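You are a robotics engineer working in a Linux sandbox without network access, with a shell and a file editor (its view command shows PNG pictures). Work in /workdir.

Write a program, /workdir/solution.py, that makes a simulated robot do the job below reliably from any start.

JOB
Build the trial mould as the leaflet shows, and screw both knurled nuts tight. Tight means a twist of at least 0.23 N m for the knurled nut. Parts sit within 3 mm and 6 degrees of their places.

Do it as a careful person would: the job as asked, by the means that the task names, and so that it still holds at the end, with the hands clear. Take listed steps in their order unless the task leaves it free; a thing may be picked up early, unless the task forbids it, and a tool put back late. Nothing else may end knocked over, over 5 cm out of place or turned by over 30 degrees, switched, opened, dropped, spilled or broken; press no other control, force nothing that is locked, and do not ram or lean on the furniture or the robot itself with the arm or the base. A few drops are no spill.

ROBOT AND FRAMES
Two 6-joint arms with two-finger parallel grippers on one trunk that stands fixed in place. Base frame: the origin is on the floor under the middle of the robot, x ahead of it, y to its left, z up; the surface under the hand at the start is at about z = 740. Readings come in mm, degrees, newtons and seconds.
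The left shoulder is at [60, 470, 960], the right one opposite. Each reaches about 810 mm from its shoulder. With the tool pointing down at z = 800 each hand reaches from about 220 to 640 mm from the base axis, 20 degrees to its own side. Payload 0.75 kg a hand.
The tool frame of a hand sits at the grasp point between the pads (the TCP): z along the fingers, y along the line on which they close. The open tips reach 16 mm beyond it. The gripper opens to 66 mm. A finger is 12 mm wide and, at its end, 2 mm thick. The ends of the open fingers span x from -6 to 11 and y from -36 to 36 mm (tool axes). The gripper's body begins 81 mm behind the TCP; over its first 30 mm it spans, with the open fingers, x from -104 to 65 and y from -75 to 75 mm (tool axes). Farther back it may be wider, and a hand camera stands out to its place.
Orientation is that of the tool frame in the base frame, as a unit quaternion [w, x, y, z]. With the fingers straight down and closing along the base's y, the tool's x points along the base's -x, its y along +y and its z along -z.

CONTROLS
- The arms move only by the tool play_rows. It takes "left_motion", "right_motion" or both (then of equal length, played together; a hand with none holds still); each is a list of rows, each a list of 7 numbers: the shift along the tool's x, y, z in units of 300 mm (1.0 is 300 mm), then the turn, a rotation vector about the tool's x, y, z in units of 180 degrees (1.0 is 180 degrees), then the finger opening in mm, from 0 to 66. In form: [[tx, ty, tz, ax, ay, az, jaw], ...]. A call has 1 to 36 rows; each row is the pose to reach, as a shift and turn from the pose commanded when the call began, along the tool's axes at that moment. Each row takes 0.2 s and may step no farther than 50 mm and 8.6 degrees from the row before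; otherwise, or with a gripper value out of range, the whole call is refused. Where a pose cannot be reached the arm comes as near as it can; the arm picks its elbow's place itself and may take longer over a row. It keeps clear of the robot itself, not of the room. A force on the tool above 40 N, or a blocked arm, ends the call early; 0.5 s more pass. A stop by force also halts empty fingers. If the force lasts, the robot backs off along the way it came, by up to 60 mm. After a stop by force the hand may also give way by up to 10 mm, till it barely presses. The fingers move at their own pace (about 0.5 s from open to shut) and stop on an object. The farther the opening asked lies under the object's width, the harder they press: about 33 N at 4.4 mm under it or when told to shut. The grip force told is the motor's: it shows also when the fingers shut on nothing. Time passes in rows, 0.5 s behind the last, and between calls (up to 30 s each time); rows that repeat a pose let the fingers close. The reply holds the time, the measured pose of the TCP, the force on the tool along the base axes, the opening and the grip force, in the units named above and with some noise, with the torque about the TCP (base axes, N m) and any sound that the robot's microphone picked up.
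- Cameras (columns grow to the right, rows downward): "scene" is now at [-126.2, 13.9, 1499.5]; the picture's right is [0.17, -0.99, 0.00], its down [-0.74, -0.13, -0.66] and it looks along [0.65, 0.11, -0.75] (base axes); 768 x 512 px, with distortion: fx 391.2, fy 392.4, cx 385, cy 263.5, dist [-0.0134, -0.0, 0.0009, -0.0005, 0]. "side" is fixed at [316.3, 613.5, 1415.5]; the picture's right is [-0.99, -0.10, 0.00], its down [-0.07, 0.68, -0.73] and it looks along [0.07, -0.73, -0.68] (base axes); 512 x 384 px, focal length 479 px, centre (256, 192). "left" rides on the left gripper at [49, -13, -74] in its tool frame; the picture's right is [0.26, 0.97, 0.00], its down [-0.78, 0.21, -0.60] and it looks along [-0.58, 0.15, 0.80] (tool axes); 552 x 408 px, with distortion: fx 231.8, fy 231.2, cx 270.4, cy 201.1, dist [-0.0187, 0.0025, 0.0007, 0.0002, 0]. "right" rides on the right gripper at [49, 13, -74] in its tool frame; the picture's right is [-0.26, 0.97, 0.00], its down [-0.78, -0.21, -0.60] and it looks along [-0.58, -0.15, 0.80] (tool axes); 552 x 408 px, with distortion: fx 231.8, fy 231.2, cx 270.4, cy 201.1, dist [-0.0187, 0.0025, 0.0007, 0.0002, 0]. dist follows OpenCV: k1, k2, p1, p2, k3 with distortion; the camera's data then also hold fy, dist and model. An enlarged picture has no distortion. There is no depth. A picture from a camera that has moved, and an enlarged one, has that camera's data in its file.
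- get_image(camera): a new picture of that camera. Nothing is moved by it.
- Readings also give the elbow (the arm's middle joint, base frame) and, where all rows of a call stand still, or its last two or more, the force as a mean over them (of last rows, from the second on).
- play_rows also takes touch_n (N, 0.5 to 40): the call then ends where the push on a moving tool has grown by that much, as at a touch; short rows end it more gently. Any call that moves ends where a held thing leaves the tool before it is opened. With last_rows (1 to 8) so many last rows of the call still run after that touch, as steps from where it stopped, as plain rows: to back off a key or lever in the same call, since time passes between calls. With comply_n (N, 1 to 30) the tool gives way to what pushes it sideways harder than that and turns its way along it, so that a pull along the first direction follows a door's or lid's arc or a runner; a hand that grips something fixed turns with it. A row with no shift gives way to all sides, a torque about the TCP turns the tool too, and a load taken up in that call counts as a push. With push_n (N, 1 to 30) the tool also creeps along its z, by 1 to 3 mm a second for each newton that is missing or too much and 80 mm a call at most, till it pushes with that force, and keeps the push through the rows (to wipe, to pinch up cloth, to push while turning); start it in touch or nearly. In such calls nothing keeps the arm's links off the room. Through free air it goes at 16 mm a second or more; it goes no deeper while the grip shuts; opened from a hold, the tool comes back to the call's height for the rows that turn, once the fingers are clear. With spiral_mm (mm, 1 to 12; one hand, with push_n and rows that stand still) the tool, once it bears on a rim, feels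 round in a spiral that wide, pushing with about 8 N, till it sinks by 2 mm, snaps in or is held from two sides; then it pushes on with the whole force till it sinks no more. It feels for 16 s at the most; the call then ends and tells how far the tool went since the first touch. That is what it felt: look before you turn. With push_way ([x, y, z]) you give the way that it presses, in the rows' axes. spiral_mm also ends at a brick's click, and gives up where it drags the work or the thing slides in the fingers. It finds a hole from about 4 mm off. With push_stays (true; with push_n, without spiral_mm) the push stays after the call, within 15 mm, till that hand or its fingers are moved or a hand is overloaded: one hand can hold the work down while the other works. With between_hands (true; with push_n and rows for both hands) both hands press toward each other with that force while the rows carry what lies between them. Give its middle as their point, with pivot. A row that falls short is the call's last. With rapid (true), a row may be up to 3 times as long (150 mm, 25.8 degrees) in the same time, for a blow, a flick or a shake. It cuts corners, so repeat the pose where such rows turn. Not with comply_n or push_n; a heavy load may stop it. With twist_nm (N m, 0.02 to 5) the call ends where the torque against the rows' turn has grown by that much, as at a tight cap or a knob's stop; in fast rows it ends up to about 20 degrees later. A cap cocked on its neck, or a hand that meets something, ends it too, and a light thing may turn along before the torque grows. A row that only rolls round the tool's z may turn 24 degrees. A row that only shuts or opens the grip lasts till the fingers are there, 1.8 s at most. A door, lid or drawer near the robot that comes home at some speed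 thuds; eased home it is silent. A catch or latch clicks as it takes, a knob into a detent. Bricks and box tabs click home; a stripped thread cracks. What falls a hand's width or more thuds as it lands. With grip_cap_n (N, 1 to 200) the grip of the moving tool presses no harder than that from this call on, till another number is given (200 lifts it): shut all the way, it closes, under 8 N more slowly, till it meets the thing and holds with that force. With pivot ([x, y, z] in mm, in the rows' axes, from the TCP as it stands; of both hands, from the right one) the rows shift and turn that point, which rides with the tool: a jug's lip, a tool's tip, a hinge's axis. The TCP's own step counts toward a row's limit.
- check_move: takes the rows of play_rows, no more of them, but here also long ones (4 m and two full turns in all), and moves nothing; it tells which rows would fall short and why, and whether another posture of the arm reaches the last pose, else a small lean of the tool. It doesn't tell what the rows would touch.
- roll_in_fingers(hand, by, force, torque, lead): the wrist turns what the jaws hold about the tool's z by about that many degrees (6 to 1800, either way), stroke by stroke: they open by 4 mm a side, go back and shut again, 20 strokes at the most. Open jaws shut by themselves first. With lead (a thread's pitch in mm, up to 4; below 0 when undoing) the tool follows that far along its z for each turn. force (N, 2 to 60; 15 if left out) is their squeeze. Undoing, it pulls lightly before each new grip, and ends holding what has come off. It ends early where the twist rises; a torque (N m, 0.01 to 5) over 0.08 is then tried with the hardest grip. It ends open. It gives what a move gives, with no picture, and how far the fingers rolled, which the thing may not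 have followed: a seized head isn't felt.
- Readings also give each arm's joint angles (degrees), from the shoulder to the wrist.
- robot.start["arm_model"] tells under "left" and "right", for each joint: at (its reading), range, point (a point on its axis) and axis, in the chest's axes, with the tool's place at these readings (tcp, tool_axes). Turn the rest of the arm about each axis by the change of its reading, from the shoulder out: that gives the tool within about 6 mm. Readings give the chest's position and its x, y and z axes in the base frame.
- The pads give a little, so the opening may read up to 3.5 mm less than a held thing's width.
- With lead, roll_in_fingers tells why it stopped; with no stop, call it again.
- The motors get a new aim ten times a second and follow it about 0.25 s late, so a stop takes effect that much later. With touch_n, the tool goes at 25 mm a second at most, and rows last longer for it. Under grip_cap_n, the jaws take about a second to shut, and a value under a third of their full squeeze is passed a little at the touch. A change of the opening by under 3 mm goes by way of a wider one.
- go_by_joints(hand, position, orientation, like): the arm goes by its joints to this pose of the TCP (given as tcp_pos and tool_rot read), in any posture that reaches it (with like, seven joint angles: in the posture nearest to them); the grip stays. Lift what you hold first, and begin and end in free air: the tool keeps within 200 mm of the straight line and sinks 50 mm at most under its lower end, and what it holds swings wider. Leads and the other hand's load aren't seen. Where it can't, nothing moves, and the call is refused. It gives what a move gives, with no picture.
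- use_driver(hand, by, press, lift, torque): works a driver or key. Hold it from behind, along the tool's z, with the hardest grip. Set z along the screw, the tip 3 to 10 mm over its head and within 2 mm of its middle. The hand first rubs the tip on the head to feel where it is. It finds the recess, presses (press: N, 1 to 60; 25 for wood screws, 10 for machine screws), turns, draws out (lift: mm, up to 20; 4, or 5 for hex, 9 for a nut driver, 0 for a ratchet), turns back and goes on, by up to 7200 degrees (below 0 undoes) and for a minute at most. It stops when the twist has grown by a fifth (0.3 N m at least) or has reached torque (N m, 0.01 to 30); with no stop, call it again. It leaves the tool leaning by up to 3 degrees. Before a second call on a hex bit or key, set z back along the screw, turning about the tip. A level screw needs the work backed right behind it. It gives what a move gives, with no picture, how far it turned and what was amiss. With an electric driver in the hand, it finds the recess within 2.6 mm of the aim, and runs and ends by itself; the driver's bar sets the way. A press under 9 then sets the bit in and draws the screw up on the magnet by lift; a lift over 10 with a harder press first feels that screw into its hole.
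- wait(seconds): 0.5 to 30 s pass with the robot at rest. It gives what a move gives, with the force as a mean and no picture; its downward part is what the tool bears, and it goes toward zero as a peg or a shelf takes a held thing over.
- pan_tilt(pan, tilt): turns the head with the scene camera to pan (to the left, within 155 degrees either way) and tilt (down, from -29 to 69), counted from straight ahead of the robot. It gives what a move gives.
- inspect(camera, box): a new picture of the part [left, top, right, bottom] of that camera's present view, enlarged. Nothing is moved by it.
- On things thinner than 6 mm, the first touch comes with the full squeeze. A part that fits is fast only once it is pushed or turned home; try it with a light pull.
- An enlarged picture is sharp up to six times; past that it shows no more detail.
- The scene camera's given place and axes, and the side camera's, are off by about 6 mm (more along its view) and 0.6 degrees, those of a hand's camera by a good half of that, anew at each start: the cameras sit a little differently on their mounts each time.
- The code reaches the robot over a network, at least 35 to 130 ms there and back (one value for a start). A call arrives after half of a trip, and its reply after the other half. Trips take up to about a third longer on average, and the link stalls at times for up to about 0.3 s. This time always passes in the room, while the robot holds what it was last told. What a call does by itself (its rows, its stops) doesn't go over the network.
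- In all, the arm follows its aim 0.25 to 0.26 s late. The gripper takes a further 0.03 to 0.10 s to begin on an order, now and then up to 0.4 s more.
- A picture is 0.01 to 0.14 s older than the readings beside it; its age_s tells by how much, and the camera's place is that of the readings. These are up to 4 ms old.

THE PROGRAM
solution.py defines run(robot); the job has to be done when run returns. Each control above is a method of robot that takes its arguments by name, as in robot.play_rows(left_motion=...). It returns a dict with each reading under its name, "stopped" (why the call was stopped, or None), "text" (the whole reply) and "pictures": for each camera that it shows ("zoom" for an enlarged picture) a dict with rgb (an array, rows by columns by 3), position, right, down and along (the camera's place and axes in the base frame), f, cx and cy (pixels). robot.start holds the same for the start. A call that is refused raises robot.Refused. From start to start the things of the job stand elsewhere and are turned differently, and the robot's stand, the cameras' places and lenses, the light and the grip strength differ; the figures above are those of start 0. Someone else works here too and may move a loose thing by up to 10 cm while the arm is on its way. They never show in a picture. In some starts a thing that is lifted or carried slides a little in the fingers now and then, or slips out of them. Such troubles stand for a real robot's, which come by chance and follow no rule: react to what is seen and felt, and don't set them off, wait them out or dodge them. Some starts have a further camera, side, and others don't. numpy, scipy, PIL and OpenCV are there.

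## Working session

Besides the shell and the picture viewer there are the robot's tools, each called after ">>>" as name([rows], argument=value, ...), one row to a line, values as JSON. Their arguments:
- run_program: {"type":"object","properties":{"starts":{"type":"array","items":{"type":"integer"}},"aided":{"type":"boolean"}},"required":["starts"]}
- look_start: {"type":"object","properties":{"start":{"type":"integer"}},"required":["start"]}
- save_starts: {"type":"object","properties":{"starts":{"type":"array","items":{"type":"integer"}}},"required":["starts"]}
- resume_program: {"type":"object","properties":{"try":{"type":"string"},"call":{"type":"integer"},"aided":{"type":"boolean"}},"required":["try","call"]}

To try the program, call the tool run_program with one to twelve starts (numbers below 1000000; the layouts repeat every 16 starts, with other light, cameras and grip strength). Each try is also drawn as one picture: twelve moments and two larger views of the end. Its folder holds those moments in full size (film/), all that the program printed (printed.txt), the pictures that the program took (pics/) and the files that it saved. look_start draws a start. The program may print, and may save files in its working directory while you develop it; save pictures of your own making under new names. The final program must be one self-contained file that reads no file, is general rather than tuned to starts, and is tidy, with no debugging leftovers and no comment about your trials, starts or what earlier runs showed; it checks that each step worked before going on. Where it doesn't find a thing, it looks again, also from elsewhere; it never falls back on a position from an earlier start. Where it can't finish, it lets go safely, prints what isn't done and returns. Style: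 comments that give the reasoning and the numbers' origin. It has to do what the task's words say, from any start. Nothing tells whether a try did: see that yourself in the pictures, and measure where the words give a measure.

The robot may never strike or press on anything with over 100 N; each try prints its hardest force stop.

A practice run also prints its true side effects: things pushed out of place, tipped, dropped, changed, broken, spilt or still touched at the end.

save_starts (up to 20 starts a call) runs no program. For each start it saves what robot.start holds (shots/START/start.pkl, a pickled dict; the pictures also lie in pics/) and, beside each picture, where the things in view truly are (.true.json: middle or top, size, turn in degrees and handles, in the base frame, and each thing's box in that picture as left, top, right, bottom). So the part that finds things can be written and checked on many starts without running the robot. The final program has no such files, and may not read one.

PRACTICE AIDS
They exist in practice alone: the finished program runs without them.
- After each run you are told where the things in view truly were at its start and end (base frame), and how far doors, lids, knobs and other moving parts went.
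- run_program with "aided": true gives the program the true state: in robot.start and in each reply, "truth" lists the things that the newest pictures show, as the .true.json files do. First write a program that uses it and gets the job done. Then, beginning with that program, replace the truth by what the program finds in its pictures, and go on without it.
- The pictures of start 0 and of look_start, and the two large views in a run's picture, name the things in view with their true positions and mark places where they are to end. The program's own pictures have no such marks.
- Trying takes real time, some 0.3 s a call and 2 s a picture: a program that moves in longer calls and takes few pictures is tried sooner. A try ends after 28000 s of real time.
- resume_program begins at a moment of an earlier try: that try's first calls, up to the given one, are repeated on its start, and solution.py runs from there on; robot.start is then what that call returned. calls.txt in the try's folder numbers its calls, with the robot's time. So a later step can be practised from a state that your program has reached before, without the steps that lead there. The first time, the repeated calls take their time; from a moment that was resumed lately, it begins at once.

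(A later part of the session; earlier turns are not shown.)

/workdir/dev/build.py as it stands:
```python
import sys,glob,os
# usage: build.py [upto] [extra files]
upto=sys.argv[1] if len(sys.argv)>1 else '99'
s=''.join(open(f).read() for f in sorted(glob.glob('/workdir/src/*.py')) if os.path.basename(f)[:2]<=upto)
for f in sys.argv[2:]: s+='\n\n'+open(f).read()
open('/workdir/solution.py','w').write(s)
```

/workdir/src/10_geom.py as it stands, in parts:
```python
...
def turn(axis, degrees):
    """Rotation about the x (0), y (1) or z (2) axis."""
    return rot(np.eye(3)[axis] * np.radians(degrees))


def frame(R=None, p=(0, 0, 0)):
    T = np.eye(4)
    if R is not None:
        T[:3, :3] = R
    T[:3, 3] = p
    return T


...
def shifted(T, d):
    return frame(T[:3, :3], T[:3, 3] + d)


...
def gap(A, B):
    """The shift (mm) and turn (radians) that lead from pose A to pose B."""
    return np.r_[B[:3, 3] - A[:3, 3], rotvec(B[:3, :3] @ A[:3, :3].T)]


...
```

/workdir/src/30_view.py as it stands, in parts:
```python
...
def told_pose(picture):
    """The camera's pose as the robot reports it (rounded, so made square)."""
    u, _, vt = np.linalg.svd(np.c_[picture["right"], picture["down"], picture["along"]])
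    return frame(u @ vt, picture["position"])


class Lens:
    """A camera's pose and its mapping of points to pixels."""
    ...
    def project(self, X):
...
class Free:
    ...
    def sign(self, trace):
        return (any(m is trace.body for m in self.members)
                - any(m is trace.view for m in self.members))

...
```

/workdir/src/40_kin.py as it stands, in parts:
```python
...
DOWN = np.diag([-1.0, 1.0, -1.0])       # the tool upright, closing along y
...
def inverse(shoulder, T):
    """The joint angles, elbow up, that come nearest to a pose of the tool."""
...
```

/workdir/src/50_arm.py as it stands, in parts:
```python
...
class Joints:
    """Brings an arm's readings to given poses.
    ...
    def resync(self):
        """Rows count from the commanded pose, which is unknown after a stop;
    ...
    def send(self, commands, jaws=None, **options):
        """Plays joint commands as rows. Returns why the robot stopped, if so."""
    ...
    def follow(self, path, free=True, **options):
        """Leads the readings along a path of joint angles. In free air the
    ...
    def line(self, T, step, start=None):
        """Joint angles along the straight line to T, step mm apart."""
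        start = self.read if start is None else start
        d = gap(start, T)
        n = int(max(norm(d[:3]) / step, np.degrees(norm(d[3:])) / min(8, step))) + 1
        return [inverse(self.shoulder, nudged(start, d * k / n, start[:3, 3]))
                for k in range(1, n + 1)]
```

View /tmp/a.png

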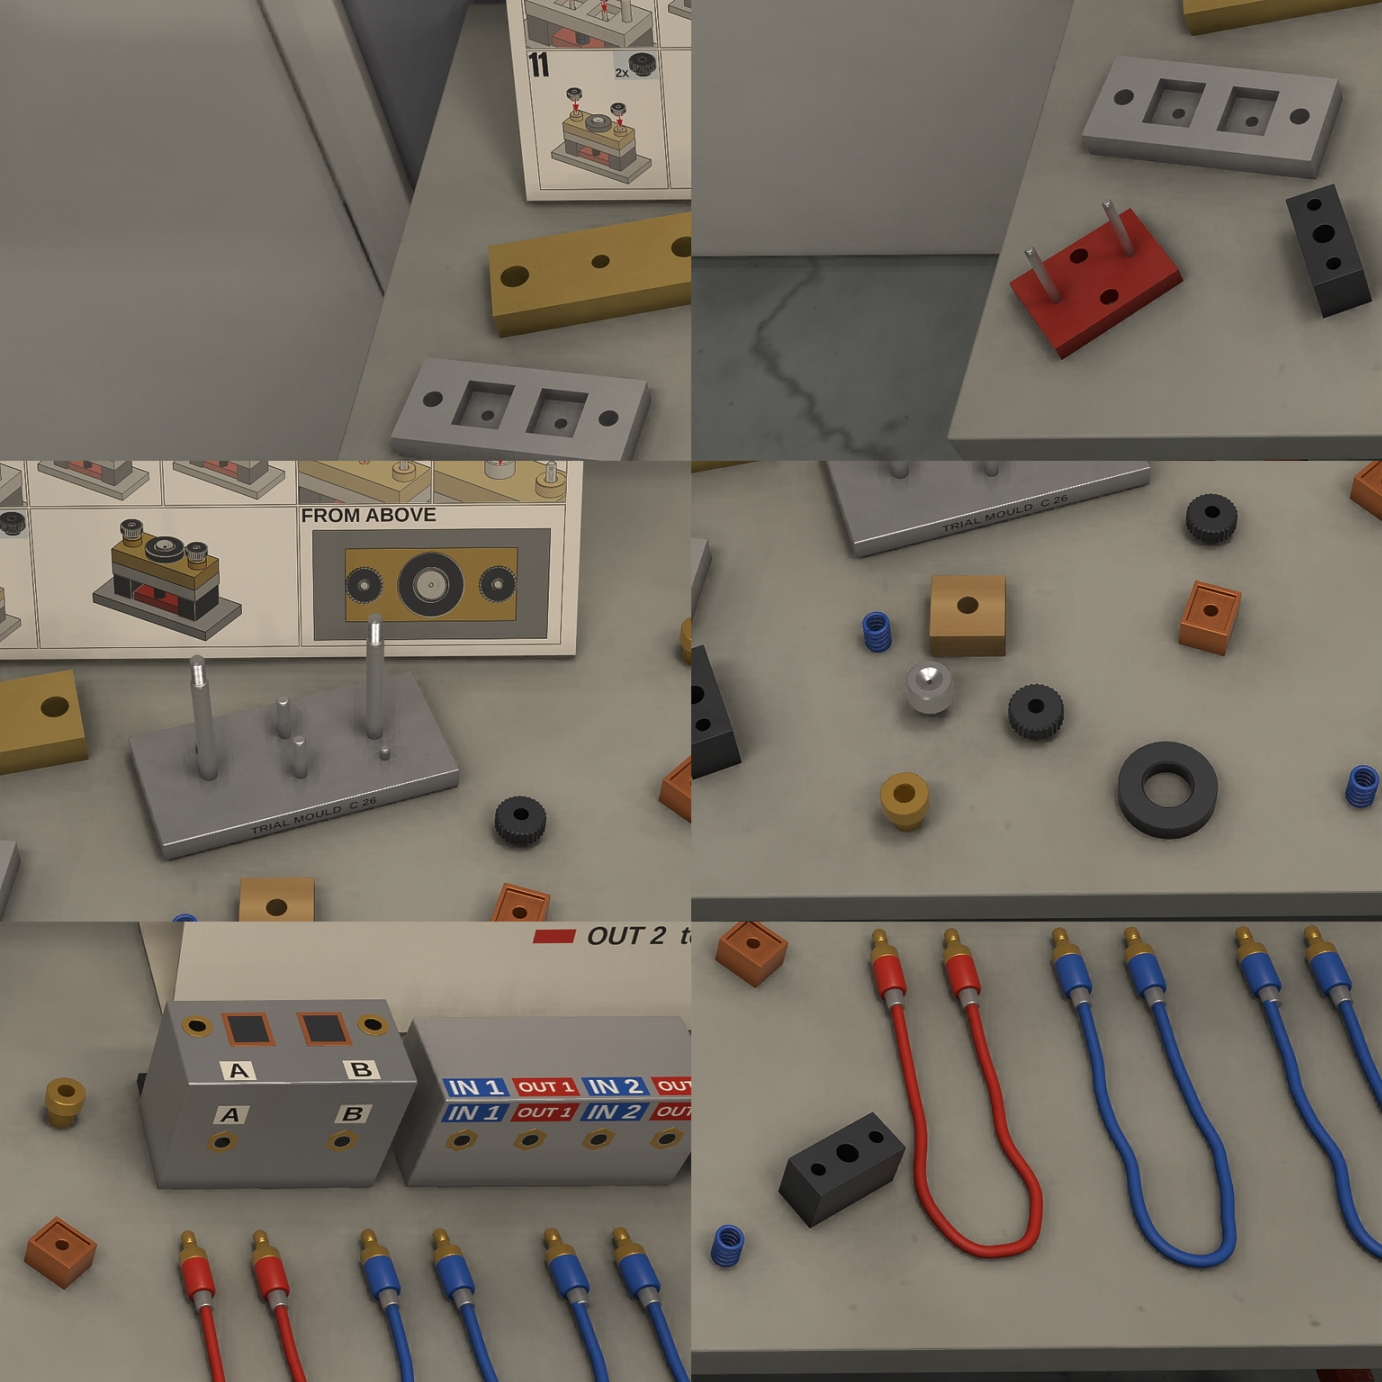

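View /tmp/b.png

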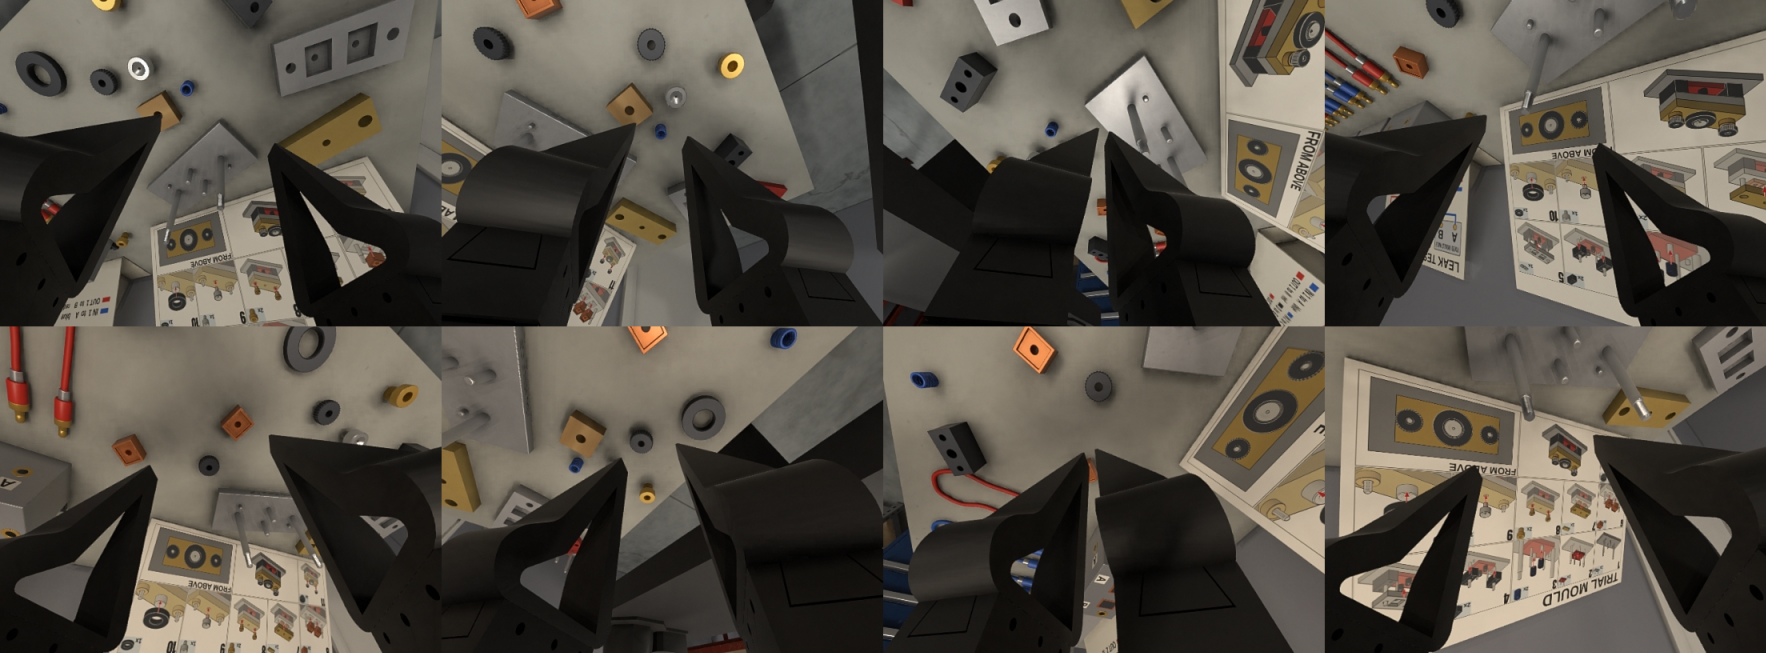

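```bash
cd /workdir; for s in 1 5 6; do cat runs/010_start$s/printed.txt | cut -c1-260; done; cat runs/010_start1/calls.txt | head -20 | cut -c1-200; python - <<'E'
import pickle
o=pickle.load(open('runs/010_start1/out.pkl','rb'))
for p in [o['full']]+o['tiles'][:2]+[o['hand'][0][3]]: print({k:v for k,v in p.items() if k!='rgb'})
E
```

```text
True [-2.7   0.9   6.8   0.   -2.86 -0.11]
True [-3.3  -0.6   5.2   0.69 -2.41 -0.23]
[142.35 185.26] [626.37 374.47]
left [6.68 3.95 4.08 2.19 3.91] [-0.81  0.31 -0.3 ] [-1.01  0.41 -1.5 ] [-1.31  1.01 -1.1 ] [ 0.04  1.21  0.74  0.01 -0.21  0.15  0.24  0.82  0.74  0.04  0.31  0.42]
left [1.96 3.   2.04 1.28 1.5 ] [-0.46  0.36 -1.  ] [ 0.04 -0.34  0.8 ] [-0.26  0.06 -1.3 ] [-0.01  1.08  0.8  -0.   -0.15  0.13  0.28  0.77  0.46  0.1   0.1   0.37]
left [1.76 1.65 1.01 1.82 0.76] [-1.06  0.81 -1.3 ] [ 0.24 -0.09 -0.3 ] [0.04 0.01 0.2 ] [0.07 1.26 0.64 0.03 0.01 0.12 0.29 0.88 0.46 0.09 0.13 0.38]
left [8.17 3.49 3.29 1.48 1.1 ] [ 0.45 -0.15  0.5 ] [ 1.15 -0.75  0.7 ] [ 0.55 -0.25  0.3 ] [-0.    1.33  0.92 -0.03 -0.13  0.01  0.28  0.89  0.27  0.06  0.16  0.37]
right [2.67 2.7  2.47 1.23 1.8 ] [ 0.89  1.29 -1.3 ] [1.49 1.99 2.8 ] [-0.21 -0.01 -1.1 ] [-0.1   1.06  0.52 -0.05  0.11  0.11  0.21  0.71  0.42  0.    0.2   0.45]
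right [2.47 1.69 0.67 0.48 0.72] [ 0.54  0.74 -0.1 ] [-0.06  0.04 -0.7 ] [-0.06  0.14 -0.3 ] [ 0.05  1.16  0.62 -0.12 -0.04  0.09  0.22  0.74  0.44  0.01  0.13  0.45]
right [1.56 1.47 1.03 0.96 0.3 ] [ 0.14 -0.21  0.5 ] [ 0.64  0.09 -1.  ] [ 0.04 -0.51 -0.9 ] [ 0.01  1.11  0.95 -0.09 -0.4   0.15  0.24  0.8   0.4   0.05  0.1   0.45]
right [2.27 1.5  1.66 3.05 1.78] [ 1.95 -0.15  1.5 ] [0.75 1.05 1.8 ] [-0.35 -0.05  0.9 ] [-0.05  1.36  0.51  0.04  0.14 -0.01  0.34  0.79  0.32  0.04  0.06  0.45]
True [-2.5   0.4   3.7  -1.03 -2.18  0.23]
True [-3.9  -1.2   6.2   0.69 -2.18 -0.11]
[201.56 203.58] [567.17 346.54]
left [3.94 1.31 0.84 0.79 2.31] [ 0.49  0.41 -0.2 ] [ 0.99 -0.09  0.  ] [0.39 0.61 0.4 ] [-0.08  1.17  0.56  0.   -0.1  -0.07  0.21  0.76  0.28  0.16  0.13  0.32]
left [2.04 1.04 0.81 0.75 0.68] [ 0.44 -0.04  1.3 ] [ 0.44 -0.04  0.9 ] [ 0.64 -0.24 -0.9 ] [-0.03  1.18  0.66 -0.05 -0.09  0.02  0.25  0.81  0.2   0.12  0.02  0.35]
left [2.5  1.37 2.49 0.64 0.67] [ 0.54 -0.29 -0.4 ] [0.94 0.01 0.4 ] [0.24 0.31 0.4 ] [-0.    1.46  0.33  0.03  0.16  0.01  0.25  0.77  0.44  0.12  0.1   0.36]
left [4.75 2.55 0.49 0.61 0.85] [-0.25  0.05  0.4 ] [-0.25  0.05  1.7 ] [ 0.45 -0.15  1.  ] [0.05 1.33 0.74 0.05 0.08 0.02 0.31 0.79 0.31 0.08 0.06 0.37]
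right [3.   2.16 1.02 1.67 1.06] [1.99 1.39 0.9 ] [1.09 0.39 0.4 ] [1.29 0.59 0.5 ] [0.07 1.18 0.35 0.03 0.08 0.01 0.24 0.74 0.31 0.1  0.19 0.35]
right [3.17 2.31 1.53 2.79 0.95] [0.14 0.34 1.1 ] [0.74 0.14 0.1 ] [0.44 0.44 0.2 ] [ 0.05  1.37  0.25 -0.01  0.16  0.06  0.3   0.83  0.25  0.13  0.13  0.4 ]
right [3.52 0.37 2.31 2.59 1.17] [ 0.14 -0.91 -1.1 ] [ 0.84 -0.51 -0.8 ] [-0.06  0.49 -3.3 ] [ 0.06  1.48  0.5  -0.07  0.06  0.11  0.3   0.94  0.49  0.25  0.13  0.41]
right [2.18 2.09 0.94 1.55 1.48] [0.75 0.15 0.8 ] [-0.15 -0.05 -1.4 ] [0.65 0.35 0.2 ] [ 0.03  1.37  0.67 -0.18  0.15  0.21  0.32  0.89  0.46  0.13  0.13  0.35]
True [-3.5   2.   10.7  -0.11 -2.64  0.11]
True [-4.2  -1.    4.2   0.69 -2.18 -0.34]
[164.93 191.5 ] [602.79 363.15]
left [4.49 2.57 3.95 1.63 0.63] [-0.11 -0.39 -1.5 ] [-0.11 -0.29 -1.2 ] [-0.01 -0.39  1.2 ] [-0.05  1.16  0.6   0.04 -0.05 -0.09  0.33  0.79  0.56  0.09  0.22  0.3 ]
left [1.21 1.39 1.23 0.88 1.17] [-0.16  0.76 -1.3 ] [-0.16  0.96 -1.  ] [ 0.14  0.06 -0.1 ] [-0.08  1.15  0.66 -0.06  0.04 -0.07  0.37  0.78  0.54  0.1   0.19  0.31]
left [2.92 3.22 0.88 0.9  0.71] [ 0.44 -0.49 -0.8 ] [-0.86  0.51 -1.9 ] [-0.76  0.41 -3.4 ] [ 0.06  1.31  0.69 -0.06 -0.11 -0.1   0.32  0.73  0.45  0.07  0.09  0.34]
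left [2.79 1.89 2.31 2.59 0.19] [-0.55  0.85 -1.9 ] [1.35 0.05 2.4 ] [-0.45 -0.35  1.6 ] [0.02 1.27 0.86 0.04 0.02 0.02 0.4  0.86 0.37 0.17 0.08 0.46]
right [4.7  1.5  3.36 0.82 1.42] [-0.41 -1.11 -0.5 ] [ 0.39 -0.21  1.  ] [0.59 0.09 1.9 ] [ 0.09  1.26  0.5  -0.02  0.09 -0.05  0.25  0.68  0.48  0.1   0.14  0.37]
right [3.07 1.84 3.59 0.81 1.62] [ 0.14 -2.56 -3.2 ] [ 1.34  0.94 -1.  ] [0.74 1.04 0.7 ] [ 0.05  1.1   0.97 -0.04 -0.2   0.01  0.32  0.81  0.34  0.13  0.03  0.45]
right [2.02 2.44 1.39 1.67 0.98] [1.34 0.89 1.3 ] [ 0.94  0.59 -0.5 ] [1.14 0.69 2.  ] [-0.03  1.39  0.32 -0.11  0.27  0.05  0.28  0.69  0.44  0.1   0.04  0.48]
right [4.57 2.94 2.27 2.04 1.62] [0.05 0.95 3.  ] [-0.05  0.25  2.9 ] [-1.05 -0.75 -1.7 ] [ 0.    1.28  0.73 -0.04  0.15  0.06  0.33  0.74  0.27  0.06  0.07  0.42]
1 2.2 s play_rows
2 2.9 s go_by_joints
3 6.2 s play_rows
4 7.0 s go_by_joints
5 8.1 s pan_tilt
6 8.1 s get_image
7 8.2 s inspect
8 8.2 s inspect
9 8.3 s inspect
10 8.4 s inspect
11 8.4 s inspect
12 8.5 s inspect
13 11.6 s play_rows
14 13.2 s play_rows
15 14.1 s play_rows
16 15.2 s play_rows
17 16.2 s play_rows
18 16.2 s get_image
19 17.6 s play_rows
20 18.7 s play_rows
{'position': array([-126.1,    0. , 1497.8]), 'right': array([ 3.e-04, -1.e+00,  0.e+00]), 'down': array([-7.651e-01, -2.000e-04, -6.440e-01]), 'along': array([ 6.440e-01,  2.000e-04, -7.651e-01]), 'f': 418.7, 'cx': 385.0, 'cy': 263.5, 'fy': 419.9, 'dist': array([-0.0134, -0.    ,  0.0009, -0.0005,  0.    ]), 'model': 'radial', 'age_s': 0.092}
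{'position': array([-126.1,    0. , 1497.8]), 'right': array([ 3.e-04, -1.e+00,  0.e+00]), 'down': array([-7.651e-01, -2.000e-04, -6.440e-01]), 'along': array([ 6.440e-01,  2.000e-04, -7.651e-01]), 'f': 1868.3, 'cx': 1089.2, 'cy': 352.9, 'age_s': 0.085}
{'position': array([-126.1,    0. , 1497.8]), 'right': array([ 3.e-04, -1.e+00,  0.e+00]), 'down': array([-7.651e-01, -2.000e-04, -6.440e-01]), 'along': array([ 6.440e-01,  2.000e-04, -7.651e-01]), 'f': 1870.1, 'cx': 1089.5, 'cy': 17.3, 'age_s': 0.112}
{'position': array([358.6, 154.3, 975.2]), 'right': array([ 0.5035,  0.864 , -0.0023]), 'down': array([ 0.6909, -0.401 ,  0.6015]), 'along': array([ 0.5188, -0.3045, -0.7988]), 'f': 231.8, 'cx': 270.4, 'cy': 201.1, 'fy': 231.2, 'dist': array([-0.0187,  0.0025,  0.0007,  0.0002,  0.    ]), 'model': 'radial', 'age_s': 0.083}
```

```bash
cd /workdir; cat > /tmp/e.py <<'E'
import pickle
np.set_printoptions(precision=2,suppress=True,linewidth=200)
D6=np.array([1,1,1,57.3,57.3,57.3])
SAG=np.array([0,1.25,0.6,0,0,0]); BAND=np.array([0.3,0.8,0.4,0.1,0.1,0.38])
def run(robot):
    arms=[Joints(robot,h) for h in('left','right')]
    out={}
    for a in arms:
        a.lag=np.c_[SAG,BAND]
        T=frame(DOWN,[260,a.side*520,1060]); q=inverse(a.shoulder,T)
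        a.follow(np.linspace(a.q,q,8)[1:],free=False); a.resync()
    r=robot.pan_tilt(pan=0,tilt=50)
    r=robot.get_image(camera='scene'); out['truth']=r['truth']; out['full']=r['pictures']['scene']
    L=Lens(out['full'],told_pose(out['full']))
    out['tiles']=[]
    for s in(1,-1):
        uv=L.project(np.array([[x,s*y,z] for x,z in((230,740),(720,790),(660,860)) for y in(-45,470)]))
        lo,hi=uv.min(0),uv.max(0); c=(lo+hi)/2; h=max((hi-lo)[0]/3,(hi-lo)[1]/2)*np.array([1.5,1])
        out['tiles'].append(robot.inspect(camera='scene',box=[int(v) for v in np.r_[c-h,c+h]])['pictures']['zoom'])
    out['hand']=[]
    for a in arms:
        def at(r,az,z,yaw=0,tilt=0):
            az=-a.side*az
            return frame(turn(2,az)@turn(1,-tilt)@turn(2,yaw)@DOWN,[60+r*np.cos(np.radians(az)),a.side*470+r*np.sin(np.radians(az)),z])
        for k,(T,jaw) in enumerate([(at(480,45,880),66),(at(530,50,880,a.side*90),40),(at(530,45,880,-a.side*90),14),(at(660,45,900,0,30),66)]):
            a.jaw=jaw
            qT=inverse(a.shoulder,T)
            a.follow(np.linspace(a.q,inverse(a.shoulder,shifted(T,[0,0,30])),12)[1:],free=False)
            e=[]; trim=np.zeros(6)
            for i in range(3):
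                top=inverse(a.shoulder,shifted(T,[0,0,14]))+[0.3,0,0,0,0,0.5]
                down=[inverse(a.shoulder,shifted(T,[0,0,z]))+np.array([0.3,0,0,0,0,0.5])*max(z-6,0)/8 for z in (11,8,6,4,2,0)]
                way=np.sign(qT-top)*np.minimum(1,np.abs(qT-top)/0.3)
                cmds=[top-SAG-way*BAND*1.2+trim]*2+[q-SAG+way*BAND+trim for q in down]
                a.send(cmds); e.append(gap(T,a.read)[:3]); trim-=(a.q-qT)*(1 if i==0 else 0.6)
            p=robot.get_image(camera=a.hand)['pictures'][a.hand]
            out['hand'].append((a.hand,a.read,a.width,p))
            if k==0: out['zoom',a.hand]=robot.inspect(camera=a.hand,box=[160,100,380,264])['pictures']['zoom']
            a.send([inverse(a.shoulder,shifted(T,[0,0,-z]))-SAG+way*BAND+trim for z in(2,4,6)]); e.append(gap(shifted(T,[0,0,-6]),a.read)[:3])
            out.setdefault('err',[]).append((a.hand,k,T,np.array(e)))
        T=frame(DOWN,[260,a.side*520,1060]); a.follow(a.line(shifted(a.read,[0,0,60]),30),free=False); a.follow(np.linspace(a.q,inverse(a.shoulder,T),10)[1:],free=False)
    pickle.dump(out,open('out.pkl','wb'))
E
python dev/build.py 99 /tmp/e.py
```

```text
(no output)
```

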